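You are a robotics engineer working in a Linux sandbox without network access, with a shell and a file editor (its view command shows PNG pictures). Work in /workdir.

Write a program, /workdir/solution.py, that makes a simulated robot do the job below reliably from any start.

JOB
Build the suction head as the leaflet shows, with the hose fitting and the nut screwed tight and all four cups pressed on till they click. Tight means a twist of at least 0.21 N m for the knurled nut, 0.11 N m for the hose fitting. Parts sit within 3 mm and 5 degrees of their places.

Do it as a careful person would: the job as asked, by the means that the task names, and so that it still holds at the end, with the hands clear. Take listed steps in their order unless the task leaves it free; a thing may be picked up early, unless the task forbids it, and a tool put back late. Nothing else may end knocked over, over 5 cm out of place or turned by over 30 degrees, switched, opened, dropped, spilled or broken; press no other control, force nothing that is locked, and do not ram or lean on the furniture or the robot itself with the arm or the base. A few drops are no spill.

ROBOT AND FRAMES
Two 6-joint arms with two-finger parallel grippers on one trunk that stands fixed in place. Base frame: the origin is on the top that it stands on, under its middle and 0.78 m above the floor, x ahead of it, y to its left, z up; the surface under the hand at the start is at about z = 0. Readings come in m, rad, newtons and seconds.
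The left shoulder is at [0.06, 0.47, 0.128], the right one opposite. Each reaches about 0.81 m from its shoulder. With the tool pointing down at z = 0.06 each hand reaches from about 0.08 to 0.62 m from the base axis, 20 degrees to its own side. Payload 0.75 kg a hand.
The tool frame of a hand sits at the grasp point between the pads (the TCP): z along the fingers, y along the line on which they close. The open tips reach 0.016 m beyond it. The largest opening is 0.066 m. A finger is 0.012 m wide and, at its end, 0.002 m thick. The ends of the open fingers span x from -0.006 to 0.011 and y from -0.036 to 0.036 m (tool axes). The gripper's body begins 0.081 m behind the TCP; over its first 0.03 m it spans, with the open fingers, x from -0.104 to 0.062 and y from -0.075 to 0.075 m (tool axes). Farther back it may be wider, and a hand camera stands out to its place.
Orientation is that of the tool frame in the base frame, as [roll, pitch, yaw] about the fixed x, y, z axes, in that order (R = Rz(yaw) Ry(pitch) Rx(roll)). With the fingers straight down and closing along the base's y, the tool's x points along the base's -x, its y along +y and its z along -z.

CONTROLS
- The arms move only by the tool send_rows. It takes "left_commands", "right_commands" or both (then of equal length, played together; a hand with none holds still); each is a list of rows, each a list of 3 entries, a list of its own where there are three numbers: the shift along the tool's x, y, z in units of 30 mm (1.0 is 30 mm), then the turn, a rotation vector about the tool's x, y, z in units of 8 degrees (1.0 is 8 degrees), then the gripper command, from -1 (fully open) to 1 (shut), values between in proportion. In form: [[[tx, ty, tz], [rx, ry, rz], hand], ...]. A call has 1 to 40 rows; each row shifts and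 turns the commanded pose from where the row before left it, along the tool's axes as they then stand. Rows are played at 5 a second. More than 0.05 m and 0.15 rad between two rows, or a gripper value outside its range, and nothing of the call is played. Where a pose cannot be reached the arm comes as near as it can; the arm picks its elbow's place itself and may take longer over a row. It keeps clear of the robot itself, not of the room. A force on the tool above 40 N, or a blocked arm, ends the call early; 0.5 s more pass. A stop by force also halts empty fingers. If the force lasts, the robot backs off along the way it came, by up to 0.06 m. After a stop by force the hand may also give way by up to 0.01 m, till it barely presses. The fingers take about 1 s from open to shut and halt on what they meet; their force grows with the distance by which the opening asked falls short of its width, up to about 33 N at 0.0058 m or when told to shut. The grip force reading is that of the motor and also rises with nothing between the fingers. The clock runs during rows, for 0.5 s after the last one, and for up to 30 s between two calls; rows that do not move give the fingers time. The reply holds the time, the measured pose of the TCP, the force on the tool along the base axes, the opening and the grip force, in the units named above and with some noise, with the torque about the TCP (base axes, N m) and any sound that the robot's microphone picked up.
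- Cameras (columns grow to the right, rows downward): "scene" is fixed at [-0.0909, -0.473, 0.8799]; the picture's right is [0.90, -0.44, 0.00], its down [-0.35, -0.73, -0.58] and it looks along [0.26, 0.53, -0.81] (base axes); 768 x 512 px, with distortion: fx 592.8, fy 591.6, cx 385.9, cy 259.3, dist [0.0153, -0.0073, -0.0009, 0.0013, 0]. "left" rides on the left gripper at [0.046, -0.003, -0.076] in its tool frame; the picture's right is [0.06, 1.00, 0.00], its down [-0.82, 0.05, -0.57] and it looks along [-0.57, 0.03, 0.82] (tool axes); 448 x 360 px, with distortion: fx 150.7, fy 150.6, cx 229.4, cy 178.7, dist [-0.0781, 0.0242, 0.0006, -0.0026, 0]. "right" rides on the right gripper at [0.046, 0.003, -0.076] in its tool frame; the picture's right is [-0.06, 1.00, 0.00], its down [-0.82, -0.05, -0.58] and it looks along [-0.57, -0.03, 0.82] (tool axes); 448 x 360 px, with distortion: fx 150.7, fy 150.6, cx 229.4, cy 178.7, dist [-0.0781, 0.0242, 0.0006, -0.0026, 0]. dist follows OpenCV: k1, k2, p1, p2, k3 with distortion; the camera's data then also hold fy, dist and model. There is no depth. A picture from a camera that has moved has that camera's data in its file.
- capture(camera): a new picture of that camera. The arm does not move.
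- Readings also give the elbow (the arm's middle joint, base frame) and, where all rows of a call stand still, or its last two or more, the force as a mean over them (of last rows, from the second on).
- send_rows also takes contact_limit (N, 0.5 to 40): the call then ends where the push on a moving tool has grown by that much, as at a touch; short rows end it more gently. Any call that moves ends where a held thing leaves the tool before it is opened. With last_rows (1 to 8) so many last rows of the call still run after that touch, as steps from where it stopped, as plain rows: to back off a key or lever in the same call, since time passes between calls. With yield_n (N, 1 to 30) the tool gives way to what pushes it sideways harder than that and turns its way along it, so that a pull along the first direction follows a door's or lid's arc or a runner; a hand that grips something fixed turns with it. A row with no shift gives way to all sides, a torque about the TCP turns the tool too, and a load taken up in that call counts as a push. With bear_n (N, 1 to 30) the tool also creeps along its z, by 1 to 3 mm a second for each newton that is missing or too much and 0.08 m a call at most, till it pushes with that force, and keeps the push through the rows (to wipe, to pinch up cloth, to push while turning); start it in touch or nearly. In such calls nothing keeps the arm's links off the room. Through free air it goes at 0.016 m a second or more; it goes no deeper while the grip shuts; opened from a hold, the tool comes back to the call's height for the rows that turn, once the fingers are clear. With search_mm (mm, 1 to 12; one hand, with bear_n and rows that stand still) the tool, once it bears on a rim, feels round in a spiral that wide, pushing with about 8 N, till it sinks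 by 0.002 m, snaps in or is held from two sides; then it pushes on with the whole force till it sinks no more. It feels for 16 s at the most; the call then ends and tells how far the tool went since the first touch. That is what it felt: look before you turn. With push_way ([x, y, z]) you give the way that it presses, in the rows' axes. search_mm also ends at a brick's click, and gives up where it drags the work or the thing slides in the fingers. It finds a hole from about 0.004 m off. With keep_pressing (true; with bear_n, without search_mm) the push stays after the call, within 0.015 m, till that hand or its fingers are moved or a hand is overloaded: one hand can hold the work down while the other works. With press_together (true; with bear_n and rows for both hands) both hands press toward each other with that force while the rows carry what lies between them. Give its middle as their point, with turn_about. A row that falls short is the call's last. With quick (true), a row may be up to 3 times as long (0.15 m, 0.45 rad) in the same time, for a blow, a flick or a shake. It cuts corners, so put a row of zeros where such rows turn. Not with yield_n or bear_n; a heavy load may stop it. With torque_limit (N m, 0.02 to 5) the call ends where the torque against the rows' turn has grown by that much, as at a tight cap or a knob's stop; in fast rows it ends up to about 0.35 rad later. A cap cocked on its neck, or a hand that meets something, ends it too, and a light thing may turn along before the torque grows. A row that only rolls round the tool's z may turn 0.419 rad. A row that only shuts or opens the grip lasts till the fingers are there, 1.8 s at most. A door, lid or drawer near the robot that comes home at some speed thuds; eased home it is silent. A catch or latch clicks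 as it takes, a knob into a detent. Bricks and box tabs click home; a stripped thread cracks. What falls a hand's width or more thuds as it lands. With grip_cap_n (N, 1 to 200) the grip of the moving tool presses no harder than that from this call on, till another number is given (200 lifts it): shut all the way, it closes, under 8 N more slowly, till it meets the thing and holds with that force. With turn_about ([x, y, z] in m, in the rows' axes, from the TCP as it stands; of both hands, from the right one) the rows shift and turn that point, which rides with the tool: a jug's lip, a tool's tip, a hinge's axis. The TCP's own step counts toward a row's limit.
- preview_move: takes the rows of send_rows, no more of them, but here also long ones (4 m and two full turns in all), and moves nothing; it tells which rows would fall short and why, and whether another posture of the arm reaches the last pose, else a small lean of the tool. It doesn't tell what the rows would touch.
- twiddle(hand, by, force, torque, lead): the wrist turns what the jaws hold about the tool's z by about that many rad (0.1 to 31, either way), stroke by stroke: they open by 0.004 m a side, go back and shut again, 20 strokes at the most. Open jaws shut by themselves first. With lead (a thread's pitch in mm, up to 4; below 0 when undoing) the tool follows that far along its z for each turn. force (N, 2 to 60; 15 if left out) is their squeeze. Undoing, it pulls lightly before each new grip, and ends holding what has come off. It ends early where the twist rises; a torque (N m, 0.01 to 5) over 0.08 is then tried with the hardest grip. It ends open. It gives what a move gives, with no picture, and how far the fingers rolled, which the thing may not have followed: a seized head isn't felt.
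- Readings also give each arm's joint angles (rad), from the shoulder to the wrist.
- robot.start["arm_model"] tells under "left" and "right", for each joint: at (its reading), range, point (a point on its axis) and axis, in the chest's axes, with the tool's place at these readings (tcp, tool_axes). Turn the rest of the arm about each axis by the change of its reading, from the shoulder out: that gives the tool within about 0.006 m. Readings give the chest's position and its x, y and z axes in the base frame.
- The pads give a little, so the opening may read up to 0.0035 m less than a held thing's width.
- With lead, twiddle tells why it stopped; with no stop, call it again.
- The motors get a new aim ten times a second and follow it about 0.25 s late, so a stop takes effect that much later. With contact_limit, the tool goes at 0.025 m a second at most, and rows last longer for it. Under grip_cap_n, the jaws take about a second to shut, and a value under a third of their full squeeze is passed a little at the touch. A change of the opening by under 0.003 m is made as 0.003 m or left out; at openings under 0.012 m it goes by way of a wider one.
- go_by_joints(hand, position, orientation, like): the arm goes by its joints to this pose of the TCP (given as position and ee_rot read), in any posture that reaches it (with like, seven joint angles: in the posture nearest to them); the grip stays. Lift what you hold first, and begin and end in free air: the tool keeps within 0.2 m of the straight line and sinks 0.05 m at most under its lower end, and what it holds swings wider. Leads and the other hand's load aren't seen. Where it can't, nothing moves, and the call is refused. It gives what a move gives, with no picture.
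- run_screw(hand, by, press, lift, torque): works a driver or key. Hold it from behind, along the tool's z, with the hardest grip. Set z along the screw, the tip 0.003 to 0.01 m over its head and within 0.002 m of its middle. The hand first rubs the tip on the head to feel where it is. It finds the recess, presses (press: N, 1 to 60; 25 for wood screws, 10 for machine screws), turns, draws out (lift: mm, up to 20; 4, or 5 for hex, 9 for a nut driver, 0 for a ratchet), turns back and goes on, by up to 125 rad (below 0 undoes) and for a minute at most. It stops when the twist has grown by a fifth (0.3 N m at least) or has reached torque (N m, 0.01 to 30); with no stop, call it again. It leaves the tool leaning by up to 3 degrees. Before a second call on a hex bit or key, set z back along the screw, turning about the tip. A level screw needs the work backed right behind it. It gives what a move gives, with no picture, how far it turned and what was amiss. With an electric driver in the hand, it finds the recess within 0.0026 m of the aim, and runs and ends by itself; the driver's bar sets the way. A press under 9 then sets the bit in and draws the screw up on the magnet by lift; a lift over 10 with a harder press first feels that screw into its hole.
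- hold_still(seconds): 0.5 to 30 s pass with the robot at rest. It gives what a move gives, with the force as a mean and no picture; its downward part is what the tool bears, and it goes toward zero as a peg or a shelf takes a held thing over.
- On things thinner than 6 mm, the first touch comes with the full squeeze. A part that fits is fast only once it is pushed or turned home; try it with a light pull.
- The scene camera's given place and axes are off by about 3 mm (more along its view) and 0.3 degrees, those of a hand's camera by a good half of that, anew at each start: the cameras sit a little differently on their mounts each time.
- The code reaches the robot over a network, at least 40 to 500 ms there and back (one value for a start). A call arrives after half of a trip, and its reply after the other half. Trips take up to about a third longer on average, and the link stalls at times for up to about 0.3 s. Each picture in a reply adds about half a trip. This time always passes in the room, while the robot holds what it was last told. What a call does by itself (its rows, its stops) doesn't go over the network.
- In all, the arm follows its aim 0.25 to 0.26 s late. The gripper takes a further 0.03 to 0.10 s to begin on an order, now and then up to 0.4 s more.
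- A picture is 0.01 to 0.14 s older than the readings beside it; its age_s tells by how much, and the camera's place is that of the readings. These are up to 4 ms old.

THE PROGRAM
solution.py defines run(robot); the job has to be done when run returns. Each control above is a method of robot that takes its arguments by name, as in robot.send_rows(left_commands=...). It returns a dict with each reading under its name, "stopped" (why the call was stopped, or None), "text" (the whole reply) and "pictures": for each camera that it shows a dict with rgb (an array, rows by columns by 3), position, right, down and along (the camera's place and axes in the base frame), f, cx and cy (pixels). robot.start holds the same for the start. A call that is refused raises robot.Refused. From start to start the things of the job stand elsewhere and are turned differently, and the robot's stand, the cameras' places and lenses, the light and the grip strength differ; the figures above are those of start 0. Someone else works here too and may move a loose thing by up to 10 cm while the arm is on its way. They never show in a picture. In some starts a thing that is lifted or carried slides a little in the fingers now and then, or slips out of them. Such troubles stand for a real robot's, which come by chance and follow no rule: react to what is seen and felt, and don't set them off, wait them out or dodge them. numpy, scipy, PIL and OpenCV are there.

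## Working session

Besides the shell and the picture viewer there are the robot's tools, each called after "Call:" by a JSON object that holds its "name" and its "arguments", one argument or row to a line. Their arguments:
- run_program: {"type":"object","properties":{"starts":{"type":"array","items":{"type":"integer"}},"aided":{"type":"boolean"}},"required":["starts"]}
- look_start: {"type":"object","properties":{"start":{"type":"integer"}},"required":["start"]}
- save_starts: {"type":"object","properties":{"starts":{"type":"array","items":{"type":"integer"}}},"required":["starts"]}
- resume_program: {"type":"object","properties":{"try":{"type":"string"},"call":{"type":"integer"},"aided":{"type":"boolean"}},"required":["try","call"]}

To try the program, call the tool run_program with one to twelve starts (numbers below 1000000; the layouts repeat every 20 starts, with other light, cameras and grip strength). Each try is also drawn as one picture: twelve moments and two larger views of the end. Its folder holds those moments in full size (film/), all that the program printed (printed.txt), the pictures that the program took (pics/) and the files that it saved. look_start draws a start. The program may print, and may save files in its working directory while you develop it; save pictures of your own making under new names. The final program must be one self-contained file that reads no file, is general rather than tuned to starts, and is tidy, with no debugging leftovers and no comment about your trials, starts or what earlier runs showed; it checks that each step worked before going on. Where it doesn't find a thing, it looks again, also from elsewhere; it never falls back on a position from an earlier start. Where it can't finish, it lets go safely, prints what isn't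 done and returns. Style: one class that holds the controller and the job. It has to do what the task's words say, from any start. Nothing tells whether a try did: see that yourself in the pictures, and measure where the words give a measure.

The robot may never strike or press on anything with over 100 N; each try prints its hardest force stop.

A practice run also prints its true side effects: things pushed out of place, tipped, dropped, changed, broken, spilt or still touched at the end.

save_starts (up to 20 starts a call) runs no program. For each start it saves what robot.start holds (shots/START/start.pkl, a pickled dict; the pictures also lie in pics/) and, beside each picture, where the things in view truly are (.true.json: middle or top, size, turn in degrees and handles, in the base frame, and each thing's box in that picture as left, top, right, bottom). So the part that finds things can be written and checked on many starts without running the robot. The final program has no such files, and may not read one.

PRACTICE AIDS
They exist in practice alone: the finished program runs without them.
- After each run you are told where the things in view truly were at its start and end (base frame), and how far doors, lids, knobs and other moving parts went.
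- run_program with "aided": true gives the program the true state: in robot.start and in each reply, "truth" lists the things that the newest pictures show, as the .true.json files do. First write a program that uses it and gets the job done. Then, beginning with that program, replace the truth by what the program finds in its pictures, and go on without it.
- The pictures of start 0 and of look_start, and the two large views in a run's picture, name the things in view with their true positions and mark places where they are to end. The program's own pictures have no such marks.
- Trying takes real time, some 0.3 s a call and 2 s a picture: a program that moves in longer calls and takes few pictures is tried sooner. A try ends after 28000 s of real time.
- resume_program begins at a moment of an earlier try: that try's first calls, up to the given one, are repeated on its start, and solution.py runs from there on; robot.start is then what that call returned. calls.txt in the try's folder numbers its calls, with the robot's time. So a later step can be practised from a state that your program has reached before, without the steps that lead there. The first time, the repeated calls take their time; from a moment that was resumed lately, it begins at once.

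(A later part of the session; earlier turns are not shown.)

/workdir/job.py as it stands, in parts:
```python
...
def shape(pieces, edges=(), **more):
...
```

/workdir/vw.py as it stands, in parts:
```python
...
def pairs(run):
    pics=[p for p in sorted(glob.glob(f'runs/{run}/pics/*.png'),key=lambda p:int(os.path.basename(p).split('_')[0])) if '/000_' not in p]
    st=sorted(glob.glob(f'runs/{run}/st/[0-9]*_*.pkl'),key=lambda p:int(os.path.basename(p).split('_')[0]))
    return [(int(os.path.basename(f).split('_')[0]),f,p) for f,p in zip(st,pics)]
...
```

```bash
cd /workdir; cat src/b_core.py src/c_find.py
```

```text
# Colours, from the logarithms of red to green, of brightness and of blue to green, each beside the board's wood.
LIKENESS = dict(
    board=lambda red, light, blue: ramp(light, -0.5, -0.25) * ramp(abs(blue), 0.09, 0.04),
    block=lambda red, light, blue: ramp(light, -0.45, -0.1) * ramp(blue, 0.05, 0.15) * ramp(abs(red + 0.1), 0.4, 0.25),
    gasket=lambda red, light, blue: ramp(red, 0.25, 0.6) * ramp(blue, -0.55, -0.35),
    plate=lambda red, light, blue: ramp(red, -0.4, -0.8) * ramp(blue, 0.35, 0.55),
    stem=lambda red, light, blue: ramp(blue - 0.15 * light, -0.12, -0.6) * ramp(red + 0.2 * blue, 0.15, 0.05),
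    cup=lambda red, light, blue: ramp(red, -0.25, -0.7) * ramp(blue, 0.5, 0.35),
    nut=lambda red, light, blue: ramp(light - cv2.blur(light, (61, 61)), -0.3, -0.7) * ramp(abs(red + 0.1), 0.45, 0.3),
    fitting=lambda red, light, blue: ramp(red + 0.2 * blue + 0.05 * light, 0.1, 0.35))
WOOD, WOOD_ON_TABLE = np.float32([0.1, -0.55, -0.2]), np.float32([0.065, 0.55, -0.09])
ARM_ERRORS = np.r_[0.012, 0.015, 0.02, 0.035, 0.035, 0.035, 0.003, 0.005, 0.015, 0.015, 0.003, 0.003, 0.003]
ARM_DRIFT = spread(0.15, 0.6)
DESCENT = np.r_[0, 0, 0, -4 * MM * EZ]
SOFTNESS = np.array([0, 2.7, 1.75, 0, 0, 0]) * 1e-3
FRICTION, STRAIGHT_WRIST, RESERVE = 3.5, 0.3, np.array([0, 0, 0, 0.2, 0, 0.3])
SURVEY = ((0.19, 0.26, 0.17, 0, 0), (0.30, 0.24, 0.17, -15, 10), (0.26, 0.06, 0.16, -35, 10), (0.19, 0.05, 0.15, -10, -5),
          (0.24, 0.17, 0.12, -90, 15))
PAD, FINGERTIP = np.array([3, 0, 12]) * MM, np.array([5, 0, 18.3]) * MM
NO_TILT, SLIGHT_TILTS = np.zeros(1), np.arange(-20, 21, 5) * DEG
TILTS, ALL_TILTS = np.arange(-60, 61, 5) * DEG, np.arange(-180, 180, 10) * DEG
NOWHERE = pose(p=-EZ)


def handling(height, gaps, opening, squeeze, seat=0, entry=0, slack=3.5, start=0, pitch=0, twist=0, weight=0):
    """How a kind of thing is held and mounted (mm, N, N m).

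    Its seat is a height on the block. It meets the block at entry above that, its thread catches at start, and it may
    be let go at slack above where it comes to rest.
    """
    return Record(height=height * MM, gaps=np.array(gaps) * MM, opening=opening * MM, squeeze=squeeze, seat=seat * MM,
                  entry=entry * MM, slack=slack * MM, start=start * MM, pitch=pitch * MM, twist=twist, weight=weight)


KINDS = dict(
    block=handling(-22, (51, 59), 66, 200, weight=6),
    fitting=handling(17, (18, 27), 40, 200, -7.5, 7.5, 2, start=4.5, pitch=1.5, twist=0.19),
    gasket=handling(-1.5, (42, 49), 56, 14, 0, 29),
    stem=handling(33, (6, 12), 28, 200, -13, 16, 8),
    plate=handling(-1, (40, 47), 54, 200, 8, 35),
    nut=handling(12, (25, 32), 44, 200, 16, 13, 3, start=7, pitch=1.25, twist=0.32),
    cup=handling(16, (14, 32), 44, 15, 34, 9, 4.5))
AROUND = np.vstack([np.zeros(3), np.eye(3), -np.eye(3)]) * 15 * MM


def tint(image, sigma=0.6):
    logs = np.log(blur(image, sigma) + 0.03)
    return logs - logs[..., 1:2] * np.float32([1, 0, 1])


def likeness(image, wood, kind):
    """For each pixel, from 0 to 1, how much its colour is that of a kind of thing."""
    return LIKENESS[kind](*np.moveaxis(tint(image) - wood, 2, 0)).astype(np.float32)


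class SuctionHeadJob:
    """The controller and the job. A step that fails raises RuntimeError and is tried again."""

    def __init__(self, robot):
        self.robot = robot
        self.x, self.P = np.zeros(0), np.zeros((0, 0))
        self.things = []
        self.arms = [self.make_arm(name) for name in ('left', 'right')]
        self.scene = self.make_camera('scene', None, np.eye(4), spread(0.35, 3.5))
        self.add('trunk', None, np.eye(4))
        for arm in self.arms:
            self.add('foot', None, pose(p=arm.shoulder * [1, 1, 0]))
        self.sounds, self.target, self.bad_poses = [], NOWHERE, []
        self.board_top = BOARD[2][1] * MM
        self.slabs = [self.add(kind, None, NOWHERE, np.zeros(6)) for kind in ('board', 'block', 'gasket', 'plate')]
        self.board, self.block, self.gasket, self.plate = self.slabs
        self.backdrop = self.add('backdrop', self.board, np.eye(4))
        self.parts = [self.add(kind, None, NOWHERE) for kind in ['fitting', 'nut'] + 4 * ['stem', 'cup']]
        self.fitting, self.nut = self.parts[:2]
        self.stems, self.cups = self.parts[2::2], self.parts[3::2]
        self.surveyed = self.block_ready = False
        self.read(robot.start)

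    # ------------------------------------------------------------ the model of the room

    def new_states(self, sigma):
        start = len(self.x)
        self.x, self.P = np.r_[self.x, 0 * sigma], np.pad(self.P, (0, len(sigma)))
        self.P[start:, start:] = np.diag(sigma ** 2)
        return slice(start, len(self.x))

    def make_arm(self, name):
        start = self.robot.start
        model, real = start['arm_model'][name], [0, 1, 3, 4, 5, 6]
        points, axes, at = (np.array(model[key])[real] for key in ('point', 'axis', 'at'))
        upper, fore, hand = points[2] - points[1], points[4] - points[2], model['tcp'] - points[4]
        signs = np.sign([axes[0, 2], 1, 1, axes[3] @ fore, 1, axes[5] @ hand])
        arm = Record(kind='arm', name=name, parent=None, signs=signs, shoulder=points[1] + start['chest position'],
                     lengths=norm(np.array([upper, fore, hand])), q=at * signs,
                     bend=np.arctan2(upper @ np.cross(axes[1], EZ), upper[2]) - at[1],
                     limits=np.sort(np.array(model['range'])[real] * signs[:, None]),
                     errors=self.new_states(ARM_ERRORS), slot=self.new_states(ARM_DRIFT),
                     synced=False, parked=False, offset=np.zeros(6), gap=OPEN, asked=OPEN, held=None)
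        arm.base = arm.command = self.tool_reading(start, name)
        arm.camera = self.make_camera(name, arm, inv(arm.base), spread(0.25, 1.8))
        arm.fingers = Record(kind='fingers', parent=arm, base=np.eye(4), slot=None, shape=jaws(OPEN))
        return arm

    def make_camera(self, name, parent, to_parent, sigma):
        picture = self.robot.start['pictures'][name]
        R = Rotation.from_matrix(np.array([picture[key] for key in ('right', 'down', 'along')]).T).as_matrix()
        lens = Record(fx=picture['f'], fy=picture['fy'], cx=picture['cx'], cy=picture['cy'],
                      dist=np.array(picture['dist'], float))
        return Record(kind='camera', name=name, parent=parent, base=to_parent @ pose(R, picture['position']),
                      slot=self.new_states(sigma), lens=lens, wood=WOOD, checks=0)

    def add(self, kind, parent, base, sigma=None):
        """A new thing, at a pose in its parent's frame; without sigma it is fixed there."""
        thing = Record(kind=kind, shape=SHAPES[kind], parent=parent, base=base, lost=base[2, 3] < 0,
                       slot=None if sigma is None else self.new_states(sigma), how=KINDS.get(kind),
                       aim=None, seat=None, fast=False, turned=0.0, misses=[])
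        self.things.append(thing)
        return thing

    def put(self, thing, parent, base, sigma):
        """Forgets where a thing was, and gives it a pose in its parent's frame."""
        thing.parent, thing.base, thing.lost = parent, base, False
        self.x[thing.slot] = self.P[thing.slot] = self.P[:, thing.slot] = 0
        self.loosen(thing, sigma)

    def lose(self, thing):
        thing.misses.append(self.where(thing))
        thing.parent, thing.base, thing.lost, thing.seat = None, NOWHERE, True, None

    def loosen(self, thing, sigma):
        self.P[thing.slot, thing.slot] += np.diag(sigma ** 2)

    def hand_over(self, thing, parent, sigma=spread(0.5, 0.7)):
        """From now on the thing moves with another parent; what is known of its pose is kept."""
        (T, G), (above, G_above) = self.frame(thing), self.frame(parent)
        thing.parent, thing.base = parent, inv(above) @ T
        if thing.slot is not None:
            F = np.eye(len(self.x))
            F[thing.slot] = np.linalg.solve(self.twists(above[:3, :3], T[:3, 3]), G - G_above)
            self.P, self.x[thing.slot] = F @ self.P @ F.T, 0
            self.loosen(thing, sigma)

    @staticmethod
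    def twists(R, origin):
        return np.block([[R, np.zeros((3, 3))], [skew(origin) @ R, R]])

    def true_tool(self, arm, q, reading):
        dq = joint_errors(arm, q) @ self.x[arm.errors]
        return moved(forward(arm, q + dq)[0] @ inv(forward(arm, q)[0]) @ reading, self.x[arm.slot])

    def where(self, node):
        if node is None:
            return np.eye(4)
        if node.kind == 'arm':
            return self.true_tool(node, node.q, node.base)
        return self.where(node.parent) @ (node.base if node.slot is None else moved(node.base, self.x[node.slot]))

    def frame(self, node):
        """A node's pose in the base frame, and the twist by which each state moves it."""
        if node is None:
            return np.eye(4), np.zeros((6, len(self.x)))
        above, G = self.frame(node.parent)
        if node.kind == 'arm':
            T, (_, axes, points) = self.where(node), forward(node, node.q)
            G[:, node.errors] = np.c_[axes, np.cross(points, axes)].T @ joint_errors(node, node.q)
        else:
            T = above @ (node.base if node.slot is None else moved(node.base, self.x[node.slot]))
        if node.slot is not None:
            G[:, node.slot] = self.twists(above[:3, :3], T[:3, 3])
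        return T, G

    def between(self, a, b):
        """The pose of b in the frame of a."""
        return inv(self.where(a)) @ self.where(b)

    @staticmethod
    def tool_reading(reply, name):
        return pose(Rotation.from_euler('xyz', reply[name + '_ee_rot']).as_matrix(), reply[name + '_position'])

    def read(self, reply):
        """Takes over the readings. What the model of an arm leaves unexplained fades as the arm moves."""
        for arm in self.arms:
            reading = self.tool_reading(reply, arm.name)
            step = step_to(reading, arm.base)
            keep = np.exp(-norm(step[:3]) / 1.0 - norm(step[3:]) / 0.25)
            self.x[arm.slot] *= keep
            self.P[arm.slot] *= keep
            self.P[:, arm.slot] *= keep
            self.loosen(arm, ARM_DRIFT * np.sqrt(1 - keep ** 2))
            arm.base, arm.q = reading, np.delete(reply[arm.name + '_joint angles'], 2) * arm.signs
            exact = inverse(arm, reading)
            if abs(exact - arm.q).max() < 0.02:
                arm.q = exact
            if reply[arm.name + '_finger_gap'] != arm.gap:
                arm.gap = reply[arm.name + '_finger_gap']
                arm.fingers.shape = jaws(arm.gap)
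        self.sounds.append(reply.get('heard', ''))
        return reply

    # ------------------------------------------------------------ fitting the model to pictures

    def snap(self, camera):
        reply = self.robot.capture(camera=camera.name)
        self.sounds.append(reply.get('heard', ''))
        return self.make_view(camera, reply['pictures'][camera.name]['rgb'])

    def make_view(self, camera, rgb):
        """A picture, with masks of what is free of the arms, and clear of the fingers too."""
        view = Record(camera=camera, lens=camera.lens, image=rgb.astype(np.float32) / 255, maps={}, wood=None,
                      free=np.zeros(rgb.shape[:2], bool))
        view.free[5:-5 if camera.parent is None else -30, 5:-5] = True
        back = inv(self.where(camera))
        for arm in self.arms:
            if arm is not camera.parent:
                _, _, joints = forward(arm, arm.q)
                cube = slab(*[(-36, 36)] * 3).points
                hulls = [np.vstack([cube + a, cube + b]) for a, b in zip(joints[1:3], joints[2:4])]
                hulls += [apply(self.where(arm), piece.points) for piece in arm.fingers.shape.pieces + WRIST.pieces]
                view.free &= ~silhouette(view, [apply(back, points) for points in hulls], 2)
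        view.clear = view.free
        if camera.parent is not None:
            to_camera = self.between(camera, camera.parent)
            fingers = [apply(to_camera, piece.points) for piece in camera.parent.fingers.shape.pieces]
            view.clear = view.free & ~silhouette(view, fingers, 2)
        return view

    def visible(self, view, thing, points):
        """Which of a thing's points (in the base frame) the camera sees."""
        C = self.where(view.camera)
        local = apply(inv(C), points)
        seen = within(view.clear, project(view.lens, local)) & (local[:, 2] > 15 * MM)
        for other in self.things:
            if seen.any() and other is not thing:
                back = inv(self.where(other))
                seen[seen] = ~hides(other.shape, apply(back, C[:3, 3]), apply(back, points[seen]), 0.4 * MM)
        return seen

    def edges_of(self, view, thing):
        """The edges that a thing should show: points and tangents in its own frame."""
        T, edges = self.where(thing), thing.shape.edges
        to_camera = inv(self.where(view.camera)) @ T
        eye = inv(to_camera)[:3, 3]
        top = project(view.lens, apply(to_camera, edges[:, :3]))
        below = project(view.lens, apply(to_camera, edges[:, :3] - edges[:, 6:] * EZ))
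        ahead = project(view.lens, apply(to_camera, edges[:, :3] + 0.1 * MM * edges[:, 3:6]))
        side = abs(((below - top) * unit(ahead - top)[:, ::-1] * [1, -1]).sum(1))
        facing = (np.cross(edges[:, 3:6], EZ) * (eye - edges[:, :3])).sum(1) > 0
        edges = edges[~(facing & (side > 0.6) & (side < 3.5)), :6]
        if thing.kind != 'fingers':
            edges = edges[~hides(thing.shape, eye, edges[:, :3], -0.2 * MM)]
        return edges[self.visible(view, thing, apply(T, edges[:, :3]))]

    def linearise(self, view, thing, edges):
        """Pixels and normals of edges, their motion by a twist of the thing, and that twist by the states."""
        (C, G_camera), (T, G) = self.frame(view.camera), self.frame(thing)
        points, tangents = apply(T, edges[:, :3]), edges[:, 3:6] @ T[:3, :3].T
        pixels = project(view.lens, apply(inv(C), points))
        by_shift = np.stack([project(view.lens, apply(inv(C), points + 1e-5 * e)) - pixels for e in np.eye(3)], -1) / 1e-5
        normals = unit(np.einsum('nij,nj->ni', by_shift, tangents))[:, ::-1] * [1, -1]
        flow = np.concatenate([np.cross((points - T[:3, 3])[:, None], by_shift), by_shift], -1)
        return pixels, normals, flow, np.linalg.solve(self.twists(np.eye(3), T[:3, 3]), G - G_camera)

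    def close_in(self, view, models, S):
        """Searches at random for the twists that put the edges near edges of the picture."""
        if 'edges' not in view.maps:
            view.maps['edges'] = edge_maps(view.image)
        flow = np.vstack([np.pad(m[2], ((0, 0), (0, 0), (6 * k, len(S) - 6 * k - 6))) for k, m in enumerate(models)])
        pixels, normals = (np.vstack([m[k] for m in models]) for k in (0, 1))
        some = slice(None, None, 1 + len(pixels) // 250)
        values, vectors = np.linalg.eigh(S)
        root = vectors * np.sqrt(np.maximum(values, 0))
        flow, pixels, normals = flow[some] @ root, pixels[some], normals[some]
        modes = np.linalg.svd(np.einsum('ni,nij->nj', normals, flow), full_matrices=False)[2][:8]
        flow = (flow @ modes.T).astype(np.float32)
        band = np.round(np.arctan2(normals[:, 1], normals[:, 0]) * 8 / np.pi).astype(int) % 8
        height, width = view.free.shape
        chance = np.random.default_rng(0)
        mean, cover = np.zeros(len(modes)), np.eye(len(modes))
        for sigma, count in ((4, 2000), (4, 600), (2.5, 600), (2.5, 400), (1.3, 400), (1.3, 400), (1.3, 300)):
            if sigma not in view.maps:
                view.maps[sigma] = np.vstack([blur(m * view.clear, sigma) for m in view.maps['edges']])
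            tries = chance.multivariate_normal(mean, cover, count).astype(np.float32)
            at = np.clip(pixels + np.moveaxis(flow @ tries.T, 2, 0), 0, [width - 1, height - 1])
            at[..., 1] += band * height
            merit = sample(view.maps[sigma], at, cv2.INTER_NEAREST).mean(1) - 0.002 * (tries ** 2).sum(1)
            best = tries[np.argsort(-merit)[:30]]
            mean, cover = best[:8].mean(0), 1.2 * np.cov(best.T) + 0.02 ** 2 * np.eye(len(modes))
        return root @ modes.T @ mean

    def fit(self, view, things, commit=True):
        """Fits things to a picture. Gives, for each, the number of edge points in view and the share that match."""
        start = self.x.copy()
        scores = [(0, 0.0)] * len(things)
        for reach in (None, 3.5, 2.5, 2, 1.5, 1.5):
            if reach in (None, 3.5, 2):
                edges = [self.edges_of(view, thing) for thing in things]
                shown = [k for k in range(len(things)) if len(edges[k]) >= 8]
                if not shown:
                    self.x = start
                    return scores
            models = [self.linearise(view, things[k], edges[k]) for k in shown]
            Z = np.vstack([m[3] for m in models])
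            S = Z @ self.P @ Z.T + np.diag(np.tile(spread(0.06, 0.12), len(shown)) ** 2)
            J = np.vstack([np.pad(np.einsum('ni,nij->nj', m[1], m[2]), ((0, 0), (6 * k, len(S) - 6 * k - 6)))
                           for k, m in enumerate(models)])
            if reach is None:
                if np.percentile(np.einsum('ni,ij,nj->n', J, S, J), 70) > 1.5 ** 2:
                    self.x = start + self.P @ Z.T @ np.linalg.solve(S, self.close_in(view, models, S))
                continue
            offset, strength = np.hstack([nearest_edges(view.image, m[0], m[1], reach) for m in models])
            y = Z @ (self.x - start)
            target = offset + J @ y
            for _ in range(4):
                weight = ramp(strength, 0.012, 0.05) / (1 + ((target - J @ y) * 4 / reach) ** 2) ** 2 / 0.4 ** 2
                A = J.T @ (weight[:, None] * J)
                pull = np.linalg.solve(np.eye(len(S)) + A @ S, J.T @ (weight * target))
                y = S @ pull
            self.x = start + self.P @ Z.T @ pull
        matched = np.split(ramp(strength, 0.012, 0.05) * (abs(target - J @ y) < 0.6),
                           np.cumsum([len(m[0]) for m in models])[:-1])
        for k, match in zip(shown, matched):
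            scores[k] = (len(match), float(match.mean()))
        if commit:
            gain = self.P @ Z.T
            self.P = self.P - gain @ np.linalg.solve(np.eye(len(S)) + A @ S, A) @ gain.T
            self.P = (self.P + self.P.T) / 2
        return scores

    # ------------------------------------------------------------ finding the large things

    def take_white(self, view):
        """Takes the colour of the board's wood, beside which all other colours are judged."""
        if self.board.lost:
            view.camera.wood = np.median(tint(view.image)[view.clear], 0) + WOOD_ON_TABLE
        else:
            xs, ys = np.meshgrid(np.linspace(-0.12, 0.12, 12), np.linspace(-0.32, 0.32, 30))
            points = apply(self.where(self.board), np.c_[xs.ravel(), ys.ravel(), np.full(xs.size, self.board_top)])
            points = points[self.visible(view, self.board, points)]
            if len(points) > 25:
                pixels = project(view.lens, apply(inv(self.where(view.camera)), points))
                view.camera.wood = np.median(tint(sample(view.image, pixels[None]), 0.1)[0], 0)
        view.wood = view.camera.wood

    def rectangles(self, view, size, height, colour, yaws):
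        """The best places (x, y, yaw) of a level rectangle, by its edges and by what it holds."""
        cell, count, middle = 4 * MM, 300, np.array([0.3, 0.0])
        axis = (np.arange(count) - count / 2) * cell
        points = np.stack([*np.meshgrid(axis + middle[0], axis + middle[1]), np.full((count, count), height)], -1)
        local = apply(inv(self.where(view.camera)), points)
        pixels = np.where(local[..., 2:] > 0, project(view.lens, local), -9)
        top = sample(blur(np.sqrt(view.image), 0.8), pixels)
        known = sample(view.clear.astype(np.float32), pixels)
        inner = (sample(colour, pixels) - 0.35) * known
        known = cv2.erode(known, np.ones((3, 3)))
        long, wide = np.round(np.array(size) / cell / 2).astype(int)
        found = []
        for yaw in yaws:
            M = cv2.getRotationMatrix2D((count / 2, count / 2), yaw / DEG, 1)
            colours, holds, valid = (cv2.warpAffine(a, M, (count, count)) for a in (top, inner, known))
            gx, gy = (cv2.transform(cv2.Sobel(colours, -1, a, 1 - a) ** 2, np.ones((1, 3))) for a in (1, 0))
            ends = cv2.blur(cv2.dilate(valid * gx / (gx + 3 * gy + 0.04), np.ones((1, 2))), (2, 2 * wide))
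            sides = cv2.blur(cv2.dilate(valid * gy / (gy + 3 * gx + 0.04), np.ones((2, 1))), (2 * long, 2))
            score = (np.roll(ends, long, 1) + np.roll(ends, -long, 1)) / 6 + cv2.blur(holds, (2 * long, 2 * wide))
            score += (np.roll(sides, wide, 0) + np.roll(sides, -wide, 0)) / 3
            _, best, _, at = cv2.minMaxLoc(score)
            found.append((best, *(middle + (cv2.invertAffineTransform(M) @ [*at, 1] - count / 2) * cell), yaw))
        places = []
        for _, x, y, yaw in sorted(found, reverse=True):
            if all(norm(np.array([x - a, y - b])) > 0.02 or abs(np.sin(yaw - c)) > 0.12 for a, b, c in places):
                places.append((x, y, yaw))
        return places[:3]

    def hole_contrast(self, view, thing):
        """How much more the picture changes at the thing's holes than beside them."""
        holes = np.array([(x, 0, 0) for x in BORES + (PORT,)]) * MM
        spots = np.vstack([ring(0, 0, 0, r, 8)[:, :3] for r in (2, 4.5)])
        T, back = self.where(thing), inv(self.where(view.camera))
        grey = [sample(view.image, project(view.lens, apply(back @ T, holes[:, None] + spots + side * 14 * MM * EY))).mean(2)
                for side in (-1, 0, 1)]
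        plain = (grey[0] + grey[2]).mean(1, keepdims=True) / 2
        contrast = np.minimum(abs(grey[1] - plain).mean(1) / (plain[:, 0] + 0.02), 0.3) / 0.3
        return (contrast * self.visible(view, thing, apply(T, holes))).mean()

    def find_slab(self, view, thing, heights, sigma):
        """Searches a picture for the board, block, gasket or plate. Gives the share of its edges that match."""
        form = dict(board=BOARD, block=BLOCK, gasket=GASKET, plate=PLATE)[thing.kind]
        size, centre = np.ptp(form, axis=1) * MM, np.array([np.mean(form[0]), 0, form[2][1]]) * MM
        self.take_white(view)
        colour = likeness(view.image, view.wood, thing.kind) * ~self.covered(view, [self.backdrop])
        yaws = np.arange(-8, 9) * DEG if thing is self.board else np.arange(0, 180, 3) * DEG
        before, best = (self.x.copy(), self.P.copy(), thing.parent, thing.base, thing.lost), None
        parent = None if thing is self.board else self.board
        for height in heights:
            for x, y, yaw in self.rectangles(view, size[:2], height, colour, yaws):
                for half_turn in (0, np.pi) if thing is self.block else (0,):
                    T = pose(rot(EZ * (yaw + half_turn)), [x, y, height]) @ pose(p=-centre)
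                    self.x, self.P = before[0].copy(), before[1].copy()
                    self.put(thing, parent, inv(self.where(parent)) @ T, sigma)
                    (count, share), = self.fit(view, [thing])
                    merit = share * np.sqrt(count / len(thing.shape.edges))
                    if thing is self.block:
                        merit += 0.3 * self.hole_contrast(view, thing)
                        merit -= 0.3 * (self.block_ready and T[:3, 0] @ thing.misses[-1][:3, 0] < 0)
                    if best is None or merit > best[0]:
                        best = merit, (self.x, self.P, thing.parent, thing.base, False)
        self.x, self.P, thing.parent, thing.base, thing.lost = best[1] if best[0] > 0.3 else before
        return best[0]

    def covered(self, view, things):
        back = inv(self.where(view.camera))
        return silhouette(view, [apply(back @ self.where(t), piece.points) for t in things for piece in t.shape.pieces])
```

```bash
cd /workdir; cat src/d_move.py; cat full.py wrap.py; cat vw.py
```

```text
    # ------------------------------------------------------------ moving

    def reading_for(self, arm, T):
        """The pose that the arm reads when its tool truly is at T."""
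        goal = T
        for _ in range(3):
            q = inverse(arm, goal)
            if np.isnan(q).any():
                raise RuntimeError(f'a pose is out of reach of the {arm.name} arm')
            goal = moved(goal, step_to(T, self.true_tool(arm, q, goal)))
        return goal

    @staticmethod
    def load(arm):
        return 0 if arm.held is None else arm.held.how.weight

    def command_for(self, arm, q, push=0.0):
        """The pose to command for the soft arm to come to rest at joint angles, pushing down with a force."""
        T, axes, points = forward(arm, q)
        torque = gravity(arm, q) + (push - self.load(arm)) * np.cross(axes, T[:3, 3] - points) @ EZ
        return forward(arm, q - SOFTNESS * torque)[0]

    def sync(self, arm):
        """Sets the commanded pose to where the arm is, after a call that left it unknown."""
        T = self.command_for(arm, arm.q)
        self.read(self.robot.go_by_joints(
            hand=arm.name, position=T[:3, 3].tolist(), orientation=Rotation.from_matrix(T[:3, :3]).as_euler('xyz').tolist(),
            like=np.insert(arm.q * arm.signs, 2, 0).tolist()))
        arm.command, arm.synced = T, True

    def rebase(self, arm):
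        arm.command, arm.synced = arm.base, False

    def send(self, arm, commands, **options):
        """Plays commanded poses as rows. Gives the last reply."""
        rows = []
        for goal in commands:
            step = step_to(goal, arm.command)
            rolls = norm(np.cross(step[:3], arm.command[:3, 2])) < 1e-8
            parts = 1 + int(max(norm(step[:3]) / (0.415 if rolls else 0.145), norm(step[3:]) / 0.048))
            for _ in range(parts):
                R = arm.command[:3, :3]
                rows.append([(step[3:] @ R / parts / 0.03).tolist(), (step[:3] @ R / parts / (8 * DEG)).round(7).tolist(),
                             float(np.clip(1 - 2 * arm.asked / OPEN, -1, 1))])
                arm.command = moved(arm.command, step / parts)
        for first in range(0, len(rows), 40):
            reply = self.read(self.robot.send_rows(**{arm.name + '_commands': rows[first:first + 40]}, **options))
            reply['cut'] = bool(reply['stopped']) or any('out of reach' in key for key in reply)
            if reply['cut'] or 'bear_n' in options:
                self.rebase(arm)
                break
        if arm.held is not None and arm.gap < arm.held.how.gaps[0] - 2 * MM:
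            thing, arm.held = arm.held, None
            self.lose(thing)
            raise RuntimeError(f'the {thing.kind} slipped out of the fingers')
        return reply

    def nudge(self, arm, step, rows=5, **options):
        """Turns and shifts the commanded pose evenly, along the base's axes."""
        start = arm.command
        return self.send(arm, [moved(start, step * min(k / rows, 1)) for k in range(1, rows + 2)], **options)

    def glide(self, arm, T, rows=5, **options):
        """Moves the tool straight to a true pose."""
        q = inverse(arm, self.reading_for(arm, T))
        return self.nudge(arm, step_to(moved(self.command_for(arm, q), arm.offset), arm.command), rows, **options)

    def push(self, arm, force, rows=5):
        """Pushes down with about that force on what the tool touches."""
        return self.nudge(arm, step_to(moved(self.command_for(arm, arm.q, force), arm.offset), arm.command), rows)

    def roll(self, arm, turn, pace, sink=0.0, **options):
        """Turns the tool about its own axis, by pace radians a row, after a step along that axis."""
        angles = np.linspace(0, turn, 2 + int(abs(turn) / pace))
        return self.send(arm, [arm.command @ pose(rot(EZ * a), EZ * sink) for a in angles], **options)

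    def approach(self, arm, goal, heights):
        """Comes down to heights (mm) over the pose that goal() gives; each stage makes up for the last one's error."""
        for height in heights:
            T = shifted(goal(), EZ * height * MM)
            reply = self.glide(arm, T)
            if reply['cut'] or reply[arm.name + '_force'][2] > 6 + FRICTION / norm((T[:3, 3] - arm.shoulder)[:2]):
                raise RuntimeError(f'the {arm.name} hand met something')
            self.correct(arm, step_to(T, self.where(arm)))
        return step_to(T, self.where(arm))

    @staticmethod
    def correct(arm, error):
        arm.offset = np.clip(arm.offset + 0.6 * error, -spread(2, 16), spread(2, 16))

    def ease(self, arm):
        """Takes back most of the command's lead, so that the hand doesn't creep on."""
        arm.offset = 0.4 * arm.offset
        self.push(arm, 0, 1)

    def shake(self, arm, T, force, radius):
        """Circles round a true pose while pushing down; that frees the joints and finds a hole."""
        centre = moved(self.command_for(arm, inverse(arm, self.reading_for(arm, T)), force), arm.offset)
        radii = radius * np.minimum(np.sin(np.linspace(0, np.pi, 20)) * 3, 1)
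        self.send(arm, [shifted(centre, r * rot(EZ * k * 0.75)[0]) for k, r in enumerate(radii)])

    def rise(self, arm, height):
        return self.nudge(arm, np.r_[0, 0, 0, EZ * (height + (8 + 3 * self.load(arm)) * MM)], 5 + self.load(arm))

    def clearance(self, poses, points, ignore=(), radii=0.0):
        """For each pose, how far the points that ride on it stay from the table and from all things."""
        world = apply(poses, points)
        result = (world[..., 2] - radii).min(-1) if self.board not in ignore else np.ones(len(poses))
        for thing in self.things:
            if thing not in ignore and not any(arm.held in (thing, thing.parent) for arm in self.arms if arm.held):
                T = self.where(thing)
                near = distance(thing.shape, apply(inv(T), poses[:, :3, 3]), 0) < norm(points).max() + 0.06
                if near.any():
                    gaps = distance(thing.shape, apply(inv(T), world[near]), 0.02 + np.max(radii)) - radii
                    result[near] = np.minimum(result[near], gaps.min(-1))
        return result

    def hand_clearance(self, poses, gap, ignore=()):
        points = hand_points(gap)
        wrist = np.outer([-165, -200], EZ) * MM
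        radii = np.r_[np.where(points[:, 2] < -0.08, 3 * MM, 0), 0.04, 0.04]
        return self.clearance(poses, np.vstack([points, wrist]), ignore, radii)

    def comfort(self, arm, poses):
        """Joint angles of poses, and how far inside the arm's range they are, in radians."""
        q = inverse(arm, poses)
        margins = np.concatenate([q - arm.limits[:, 0] - RESERVE, arm.limits[:, 1] - RESERVE - q,
                                  q[..., 4:5] - STRAIGHT_WRIST, q[..., 2:3] - arm.bend - 0.3], -1)
        return q, np.nan_to_num(margins.min(-1), nan=-1)

    def doubt(self, poses):
        """How near tool poses are to those at which something went wrong."""
        return sum(np.exp(-(norm(poses[..., :3, 3] - T[:3, 3]) / 0.06) ** 2
                          - ((poses[..., :3, :3] - T[:3, :3]) ** 2).sum((-1, -2)) / 0.6) for T in self.bad_poses)

    def route(self, arm, goal, offsets):
        """Joint angles on a way to a read pose: straight out by an offset, on by the joints, and straight in."""
        pace = 0.5 if self.load(arm) else 1
        out, back = (inverse(arm, np.array([shifted(T, offset * k)
                                            for k in np.linspace(0, 1, 2 + int(norm(offset) / 0.022 / pace))]))
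                     for T, offset in zip((arm.base, goal), offsets))
        ends = np.vstack([out[1:], back])
        if not ((ends > arm.limits[:, 0]) & (ends < arm.limits[:, 1])).all():
            return None
        fine = np.linspace(out[-1], back[-1], 200)
        poses = forward(arm, fine)[0]
        turn = norm(np.diff(poses[:, :3, :3], axis=0).reshape(-1, 9)) / np.sqrt(2)
        rows = np.r_[0, np.cumsum(np.maximum(norm(np.diff(poses[:, :3, 3], axis=0)) / 0.04, turn / 0.13))] / pace
        middle = fine[np.searchsorted(rows, np.linspace(0, rows[-1], int(rows[-1]) + 2)[1:-1])]
        path = np.vstack([arm.q, out[1:], middle, back[::-1]])
        path = path[np.r_[abs(np.diff(path, axis=0)).max(1) > 1e-6, True]]
        return path if abs(np.diff(path, axis=0)).max(initial=0) < 1.5 else None

    def spare_room(self, arm, path):
        """By how much the hand and its load keep more room on a way than they need; less will do near its ends."""
        dense = np.vstack([np.linspace(a, b, 3, endpoint=False) for a, b in zip(path, path[1:])] + [path[-1:]])
        poses = forward(arm, dense)[0] @ inv(arm.base) @ self.where(arm)
        room, points = self.hand_clearance(poses, max(arm.gap, arm.asked)), np.zeros((1, 3))
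        if arm.held is not None:
            points = apply(self.between(arm, arm.held), arm.held.shape.skin)
            room = np.minimum(room, self.clearance(poses, points))
        track = apply(poses, points)
        from_ends = np.minimum(*(norm(track - end).max(1) for end in track[[0, -1]]))
        needed = np.minimum((18 + 3 * self.load(arm)) * MM, min(room[0], room[-1]) - 3 * MM + 0.3 * from_ends)
        return (room - needed).min()

    def best_route(self, arm, goal):
        """A way over what stands between the hand and a read pose; failing that, one of many ways round it."""
        ends = np.array([arm.base[:3, 3], goal[:3, 3]])
        over = [np.maximum(height - ends[:, 2:], 0) * EZ + inward * unit((arm.shoulder - ends) * [1, 0.5, 0])
                for height, inward in ((0, 0), (0.08, 0), (0.12, 0), (0.16, 0.04), (0.2, 0.1), (0.24, 0.18))]
        around = np.random.default_rng(len(self.bad_poses)).uniform([-0.05, -0.1, 0], [0.15, 0.1, 0.14], (80, 2, 3))
        best = -0.01, None
        for k, offsets in enumerate(over + list(around)):
            path = self.route(arm, goal, offsets)
            spare = -1 if path is None else self.spare_room(arm, path)
            if spare > best[0]:
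                best = spare, path
            if best[0] >= (0 if k < len(over) - 1 else -4 * MM):
                break
        if best[1] is None:
            raise RuntimeError(f'no free way for the {arm.name} arm')
        self.note('route', k, best[0] * 1000) if k > 4 else None
        return best[1]

    def travel(self, arm, T):
        """Moves through free air to a true pose. Under a heavy load the joints' friction may stop it on the way."""
        self.target = T
        for _ in range(5 if self.load(arm) else 1):
            if not arm.synced:
                self.sync(arm)
            path = self.best_route(arm, self.reading_for(arm, T))
            arm.offset, arm.parked = DESCENT, False
            if not self.send(arm, [self.command_for(arm, q) for q in [*path[1:], path[-1]]])['cut']:
                return
        raise RuntimeError(f'the {arm.name} arm was stopped on its way')

    def park(self, arm):
        if not arm.parked:
            self.travel(arm, pose(rot(-np.sign(arm.shoulder[1]) * 0.3 * EZ) @ DOWN, arm.shoulder + [0.2, 0, 0.11]))
            arm.parked = True

    def make_way(self, arm):
        self.park(self.arms[arm is self.arms[0]])

    def set_jaws(self, arm, gap, **options):
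        """Opens or shuts the fingers while the arm stands still. Gives the opening that they reach."""
        arm.asked = gap
        self.send(arm, [arm.command] * 2, **options)
        return arm.gap
import sys,shutil,importlib.util,traceback,os; sys.path.insert(0,'/workdir')
os.environ['OPENBLAS_NUM_THREADS']='1'; os.environ['OMP_NUM_THREADS']='1'
shutil.copy('/workdir/job.py','job_used.py')
import job,wrap,cv2
cv2.setNumThreads(1)
def run(robot):
    R=wrap.Proxy(robot); J=wrap.dev_class(job)(R)
    try: J.run()
    except Exception: R.log('CRASH',traceback.format_exc()); print('CRASH')
    finally: wrap.finish(R)
"""dev wrapper: logs calls, snapshots the job state at every picture"""
import sys,os,pickle,time,io,traceback,copy,zlib
sys.path.insert(0,'/workdir')
import numpy as np
np.set_printoptions(precision=1,suppress=True,linewidth=200)
class Proxy:
    def __init__(s,robot,n0=0):
        s._r=robot; s.start=robot.start; s.Refused=robot.Refused; s.n=n0; s.f=open('log.txt','w'); s.calls=[]; s.clock=0; s.last=robot.start; s.truth=None; s.truths={}
    def log(s,*a):
        print(f'[{s.n} {s.clock:.0f}s]',*a,file=s.f,flush=True)
    def __getattr__(s,k):
        fn=getattr(s._r,k)
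        def call(**kw):
            try: r=fn(**kw)
            except s.Refused as e: s.log('REFUSED',k,e); raise
            s.n+=1; s.clock=r.get('clock',s.clock)
            if 'clock' in r: s.last=r
            if r.get('truth'): s.truth=r['truth']; s.truths[s.n]=r['truth']
            s.calls.append((s.n,k,kw,{a:b for a,b in r.items() if a!='pictures'}))
            extra={a:b for a,b in r.items() if a not in s.start and a not in('pictures','taken','truth') and 'mean force' not in a and 'joints allow' not in a and 'allow a turn' not in a}
            extra={a:b for a,b in extra.items() if not a.startswith('stopped in')}
            if r.get('stopped') or extra: s.log('  ',k,(r.get('stopped') or '').split(';')[0],extra or '')
            return r
        return call
def dumps(J,job):
    b=io.BytesIO(); p=pickle.Pickler(b); ids={id(v):k for k,v in job.SHAPES.items()}; ids[id(J.robot)]='robot'
    p.persistent_id=lambda o:ids.get(id(o)); p.dump({k:v for k,v in J.__dict__.items() if k not in('views',)}); return b.getvalue()
def loads(data,job,J,robot=None):
    u=pickle.Unpickler(io.BytesIO(data)); u.persistent_load=lambda k:robot if k=='robot' else job.SHAPES[k]
    J.__dict__.update(u.load()); J.views=[]; return J
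def snapshot(J,job,name):
    os.makedirs('st',exist_ok=True); open(f'st/{name}.pkl','wb').write(zlib.compress(dumps(J,job),1))
def restore(path,job,cls=None,robot=None):
    return loads(zlib.decompress(open(path,'rb').read()),job,object.__new__(cls or job.SuctionHeadJob),robot)
def dev_class(job):
    class Dev(job.SuctionHeadJob):
        def snap(s,camera):
            snapshot(s,job,'%03d_%s'%(s.robot.n+1,camera.name)); return super().snap(camera)
        def note(s,*a): s.robot.log(*[round(float(x),2) if isinstance(x,(float,np.floating)) and abs(x)>.1 else x for x in a])
        def mark(s,name):
            s.read(s.robot.hold_still(seconds=.5)); snapshot(s,job,'step%03d'%s.robot.n); s.robot.log('STEP',name,'cpu',round(time.process_time()))
        def view_load(s,arm,*others):
            v=super().view_load(arm,*others); t=s.robot.truth
            if t and arm.held is not None:
                th=arm.held; c=job.apply(s.where(th),(th.shape.low+th.shape.high)/2)
                name=dict(stem='cup stem',cup='bellows cup',nut='knurled nut',fitting='hose fitting',gasket='fibre gasket',plate='clamp plate',block='manifold block')[th.kind]
                cand=[x for x in t if x['name']==name]
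                if cand:
                    x=min(cand,key=lambda x:np.linalg.norm(x['centre']-c)); R=s.where(arm)[:3,:3]
                    b=[y for y in t if y['name']=='suction kit board']
                    d0=np.array(b[0]['centre'])-job.apply(s.where(s.board),np.array([0,0,.0115])) if b else 0
                    s.robot.log('   truth',th.kind,((x['centre']-c-d0)@R*1000).round(1),'tilt',x['tilt'],'est',round(job.angle(s.where(th)[:3,2],job.EZ)/job.DEG))
            return v
    return Dev
def finish(R):
    pickle.dump((R.start,R.calls),open('calls.pkl','wb')); pickle.dump(R.truths,open('truths.pkl','wb')); R.log('cpu',round(time.process_time()))
import sys,glob,re,job,wrap,numpy as np,os
from job import *
np.set_printoptions(precision=2,suppress=True,linewidth=200)
def pairs(run):
    pics=[p for p in sorted(glob.glob(f'runs/{run}/pics/*.png'),key=lambda p:int(os.path.basename(p).split('_')[0])) if '/000_' not in p]
    st=sorted(glob.glob(f'runs/{run}/st/[0-9]*_*.pkl'),key=lambda p:int(os.path.basename(p).split('_')[0]))
    return [(int(os.path.basename(f).split('_')[0]),f,p) for f,p in zip(st,pics)]
def views(run,a,b):
    """replays observe() for pictures a..b; gives the last state and the views"""
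    out=[]
    for n,f,p in pairs(run):
        if not a<=n<=b: continue
        cam=re.search(r'_(\w+)\.pkl',os.path.basename(f)).group(1); assert cam in p,(f,p)
        J=wrap.restore(f,job); c=J.scene if cam=='scene' else [x for x in J.arms if x.name==cam][0].camera
        v=J.make_view(c,cv2.imread(p)[...,::-1].copy()); v=J.observe(c,J.seek_slabs(v)); v.n=n; out.append(v)
    return J,out
def crop(J,v,point,half=30,k=4,kind=None,things=()):
    C=J.where(J.board)@v.eye; loc=apply(inv(C),point); px=project(v.lens,loc)
    if loc[2]<.02 or not within(v.free,px[None])[0]: return None
    im=(v.image[...,::-1]*255).astype(np.uint8); M=np.array([[k,0,k*(half-px[0])],[0,k,k*(half-px[1])]],float)
    out=cv2.warpAffine(im,M,(2*half*k,2*half*k),flags=cv2.INTER_CUBIC)
    for t in things:
        T=J.where(t) if not isinstance(t,tuple) else t[1]; f=t.shape if not isinstance(t,tuple) else t[0]
        pts=outline(f,apply(inv(T),C[:3,3]))[0] if hasattr(f,'profile') else f.edges[:,:3]
        for q in project(v.lens,apply(inv(C)@T,pts)): cv2.circle(out,tuple(int(x) for x in M@[*q,1]),1,(255,0,255),-1)
    cv2.putText(out,str(v.n),(3,14),0,.5,(0,255,0),1)
    if kind:
        l=cv2.warpAffine((likeness(v.image,v.wood,kind)*255).astype(np.uint8),M,out.shape[:2]); out=np.vstack([out,cv2.cvtColor(l,8)])
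    return out
def row(ims,n=8):
    ims=[i for i in ims if i is not None][:n]; return np.hstack(ims+[ims[0]*0]*(n-len(ims)))
```

```bash
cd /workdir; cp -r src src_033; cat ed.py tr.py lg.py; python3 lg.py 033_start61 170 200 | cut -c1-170
```

```text
def sub(f,a,b,n=1):
    f=f if '/' in f else '/workdir/src/'+f
    s=open(f).read(); assert s.count(a)>=1,(f,a); open(f,'w').write(s.replace(a,b) if n==0 else s.replace(a,b,n))
def between(f,a,b,new):
    f=f if '/' in f else '/workdir/src/'+f
    s=open(f).read(); i=s.index(a); j=s.index(b,i) if b else len(s); open(f,'w').write(s[:i]+new+s[j:])
import sys,glob,re
for d in sorted(glob.glob(f'/workdir/runs/{sys.argv[1]}_start*')):
    out=[];step=''
    for l in open(d+'/log.txt'):
        m=re.match(r'\[(\d+) \d+s\] +(.*)',l)
        if not m: continue
        n,t=m.groups()
        if t.startswith('STEP') and 'recover' not in t: step=t[5:].split(' cpu')[0]
        if re.match('TROUBLE|RETRY|CRASH|REFUSED',t) or 'crack' in t or 'thud' in t:
            t=t.replace('TROUBLE ','').replace('send_rows ','')[:60]
            if out and out[-1][1]==(step,t): out[-1][2]+=1
            else: out.append([n,(step,t),1])
    print(d.split('/')[-1],'; '.join(f'{n} [{a.split()[-1]}] {b}'+(f' x{c}' if c>1 else '') for n,(a,b),c in out[:14]))
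import sys,re
run,a,b=sys.argv[1],int(sys.argv[2]),int(sys.argv[3]); pat=sys.argv[4] if len(sys.argv)>4 else ''
n=0
for l in open(f'/workdir/runs/{run}/log.txt'):
    m=re.match(r'\[(\d+) ',l)
    if m: k=int(m.group(1))
    if a<=k<=b and (re.search(pat,l) if pat else 'seen' not in l):
        n+=1
        if n<=90: print(l.rstrip()[:150])
[172 321s]    shows stem 415 0.38 [ 0.1  0.1 -0.4]
[175 327s] reach stem left error [ 1.9  1.1  1.4 -0.1  0.3  0.2]
[177 330s] take stem gap 0.0086 centred by 0.13
[178 330s]    load stem 0.42 turn 3.6 [2.6 0.1 2.7]
[181 336s]    load stem 0.37 turn -0.8 [-1.5  0.2  3. ]
[184 340s]    load stem 0.25 turn -2.4 [-2.2  0.4  2.3]
[186 344s] line up stem [-0.3 -0.1  0.2] [-0.6 -0.9  2. ]
[188 351s] shake 0 from 16.0 to 17.69 [83.4  0.5  4.7]
[189 355s] shake 1 from 17.69 to 21.13 [83.8  0.5  8.1]
[190 360s] shake 2 from 21.13 to 23.19 [83.3  1.3 10.2]
[191 365s] shake 3 from 23.19 to 22.63 [84.6 -1.5  9.6]
[191 365s] sunk stem 22.63 0.0
[191 365s] RETRY stem 22.63
[194 368s]    refit block 69 0.52
[194 368s] TROUBLE the block is not where it was
[195 369s] STEP recover cpu 22
[198 374s]    load stem 0.41 turn -0.1 [-1.6  0.1  4.1]
```

```bash
cd /workdir; python3 lg.py 033_start62 285 330 | cut -c1-170; echo; python3 lg.py 033_start69 250 290 | cut -c1-170
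```

```text
[285 510s] line up stem [-0.   0.  -0.1] [-0.  -0.8 -0.6]
[293 520s] inspect stem 451 0.56 [ 283.9 -250.2   17. ] [ 0.3 -1.1  2.9] 98
[293 520s] drag stem right [  9.1 -33.8   0. ]
[295 526s]    shows stem 431 0.52 [ 0.4  0.7 -1.2]
[303 543s] TROUBLE the stem cannot be brought to its place
[304 544s] STEP recover cpu 34
[309 551s] STEP put in the stems cpu 34
[313 556s] inspect stem 385 0.48 [ 294.9 -281.3   21.3] [  5.4 -10.8   4.3] 109
[313 556s] move stem right 2.82 110.0 [ 334.3 -211.8   15.2]
[315 561s]    shows stem 307 0.63 [-0.8  0.5 -0.7]
[318 565s]    shows stem 485 0.52 [-0.1  1.9 -1.8]
[321 570s] reach stem right error [-1.1 -2.4 -2.4 -0.4 -0.4 -0.4]
[323 573s] take stem gap 0.0087 centred by 0.48
[324 573s]    load stem 0.46 turn 5.4 [-1.1 -0.   3. ]
[327 578s]    load stem 0.53 turn 4.2 [-2.  -0.1  4.3]
[330 582s]    load stem 0.55 turn 7.2 [-1.9 -0.1  4.3]

[250 525s]    send_rows  {'stops so far': '3, the hardest at 40 N'}
[251 527s]    send_rows  {'stops so far': '3, the hardest at 40 N'}
[251 527s] take stem gap 0.0086 centred by 0.12
[252 527s]    load stem 0.4 turn -0.6 [ 0.4 -0.1  0.3]
[253 529s]    send_rows  {'stops so far': '3, the hardest at 40 N'}
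[254 533s]    send_rows  {'stops so far': '3, the hardest at 40 N'}
[255 533s]    load stem 0.45 turn -2.7 [-2.9 -0.   2.2]
[256 536s]    send_rows  {'stops so far': '3, the hardest at 40 N'}
[257 538s]    send_rows  {'stops so far': '3, the hardest at 40 N'}
[258 538s]    load stem 0.41 turn -2.5 [-2.9 -0.   2.7]
[259 540s]    send_rows  {'stops so far': '3, the hardest at 40 N'}
[260 543s]    send_rows  {'stops so far': '3, the hardest at 40 N'}
[260 543s] line up stem [ 0.1 -0.  -0.1] [0.9 0.4 0. ]
[261 545s]    send_rows  {'stops so far': '3, the hardest at 40 N'}
[262 547s]    send_rows  {'stops so far': '3, the hardest at 40 N'}
[263 549s]    send_rows  {'stops so far': '3, the hardest at 40 N'}
[264 551s]    send_rows  {'stops so far': '3, the hardest at 40 N'}
[265 553s]    send_rows  {'stops so far': '3, the hardest at 40 N'}
[265 553s] sunk stem 0.17 0.0
[266 554s]    send_rows  {'stops so far': '3, the hardest at 40 N'}
[267 556s]    send_rows  {'stops so far': '3, the hardest at 40 N'}
[268 559s]    send_rows  {'stops so far': '3, the hardest at 40 N'}
[269 559s]    shows stem 338 0.48 [ 1.  -1.2 -0.2]
[270 560s]    hold_still  {'stops so far': '3, the hardest at 40 N'}
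[270 560s] STEP put in the stems cpu 25
[271 564s]    send_rows  {'stops so far': '3, the hardest at 40 N'}
[273 566s]    send_rows  {'stops so far': '3, the hardest at 40 N'}
[274 566s] inspect stem 402 0.51 [201.9 260.1  11.9] [ 0.4 -5.   4.5] 98
[274 566s] TROUBLE the stem cannot be brought to its place
[275 570s]    hold_still  {'stops so far': '3, the hardest at 40 N'}
[275 570s] STEP recover cpu 27
[276 571s]    send_rows  {'stops so far': '3, the hardest at 40 N'}
[277 573s]    send_rows  {'stops so far': '3, the hardest at 40 N'}
[278 577s]    send_rows  {'stops so far': '3, the hardest at 40 N'}
[280 579s]    hold_still  {'stops so far': '3, the hardest at 40 N'}
[280 579s] STEP put in the stems cpu 27
[281 582s]    send_rows  {'stops so far': '3, the hardest at 40 N'}
[283 585s]    send_rows  {'stops so far': '3, the hardest at 40 N'}
[284 585s] inspect stem 307 0.43 [202.4 260.1  13.1] [0.4 0.  1.2] 100
[284 585s] fetch stem left 1.67 60.0
[284 585s] route 5 -3.42
[285 592s]    send_rows  {'stops so far': '3, the hardest at 40 N'}
[286 592s]    shows stem 393 0.54 [-0.5  0.  -1.1]
[287 595s]    send_rows  {'stops so far': '3, the hardest at 40 N'}
[288 597s]    send_rows  {'stops so far': '3, the hardest at 40 N'}
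[289 597s]    shows stem 478 0.58 [-0.2  0.  -1.5]
[290 600s]    send_rows  {'stops so far': '3, the hardest at 40 N'}
```

```bash
cd /workdir; sed -i "s/and 'allow a turn' not in a}/and 'allow a turn' not in a and 'stops so far' not in a}/" wrap.py; cat > sv.py <<'EOF'
"""sv.py RUN a b [scale] : montage of the program's own pictures a..b"""
import sys,cv2,numpy as np,vw
run,a,b=sys.argv[1],int(sys.argv[2]),int(sys.argv[3])
ims=[]
for n,f,p in vw.pairs(run):
    if a<=n<=b:
        im=cv2.imread(p); im=cv2.resize(im,(400,int(400*im.shape[0]/im.shape[1])),interpolation=cv2.INTER_AREA); im=np.pad(im,((0,322-im.shape[0]),(0,0),(0,0))); cv2.putText(im,str(n),(3,16),0,.6,(0,255,0),2); ims.append(im)
ims=ims[:12]
while len(ims)%4: ims.append(ims[0]*0)
cv2.imwrite('v/sv.png',np.vstack([np.hstack(ims[i:i+4]) for i in range(0,len(ims),4)]))
EOF
python3 sv.py 033_start61 178 205; python3 lg.py 033_start61 195 235 | cut -c1-140
```

```text
[195 369s] STEP recover cpu 22
[198 374s]    load stem 0.41 turn -0.1 [-1.6  0.1  4.1]
[201 378s]    load stem 0.34 turn -4.8 [-1.   0.4  5.2]
[203 382s] line up stem [-0.1 -0.1 -0.1] [-0.1 -0.1  0.9]
[212 396s] STEP put in the stems cpu 22
[216 400s] inspect stem 359 0.52 [325.1 212.9   6. ] [ 0.4 -0.6  0.5] 0
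[216 400s] fetch stem left 3.01 10.0
[218 404s]    shows stem 352 0.42 [-0.6  0.2  0.8]
[221 408s]    shows stem 428 0.4 [-0.1  0.7 -0.3]
[224 414s] reach stem left error [-1.8 -0.9  0.4 -0.3 -0.4 -1. ]
[226 416s] take stem gap 0.0086 centred by -0.57
[227 416s]    load stem 0.38 turn 0.3 [0.1 0.3 2.5]
[230 422s]    load stem 0.36 turn -0.7 [-0.9 -0.5  3. ]
[233 426s]    load stem 0.34 turn -0.1 [-1.4  0.2  4.7]
[235 430s] line up stem [-0.3  0.  -0.1] [-0.1 -0.9  1.2]
```

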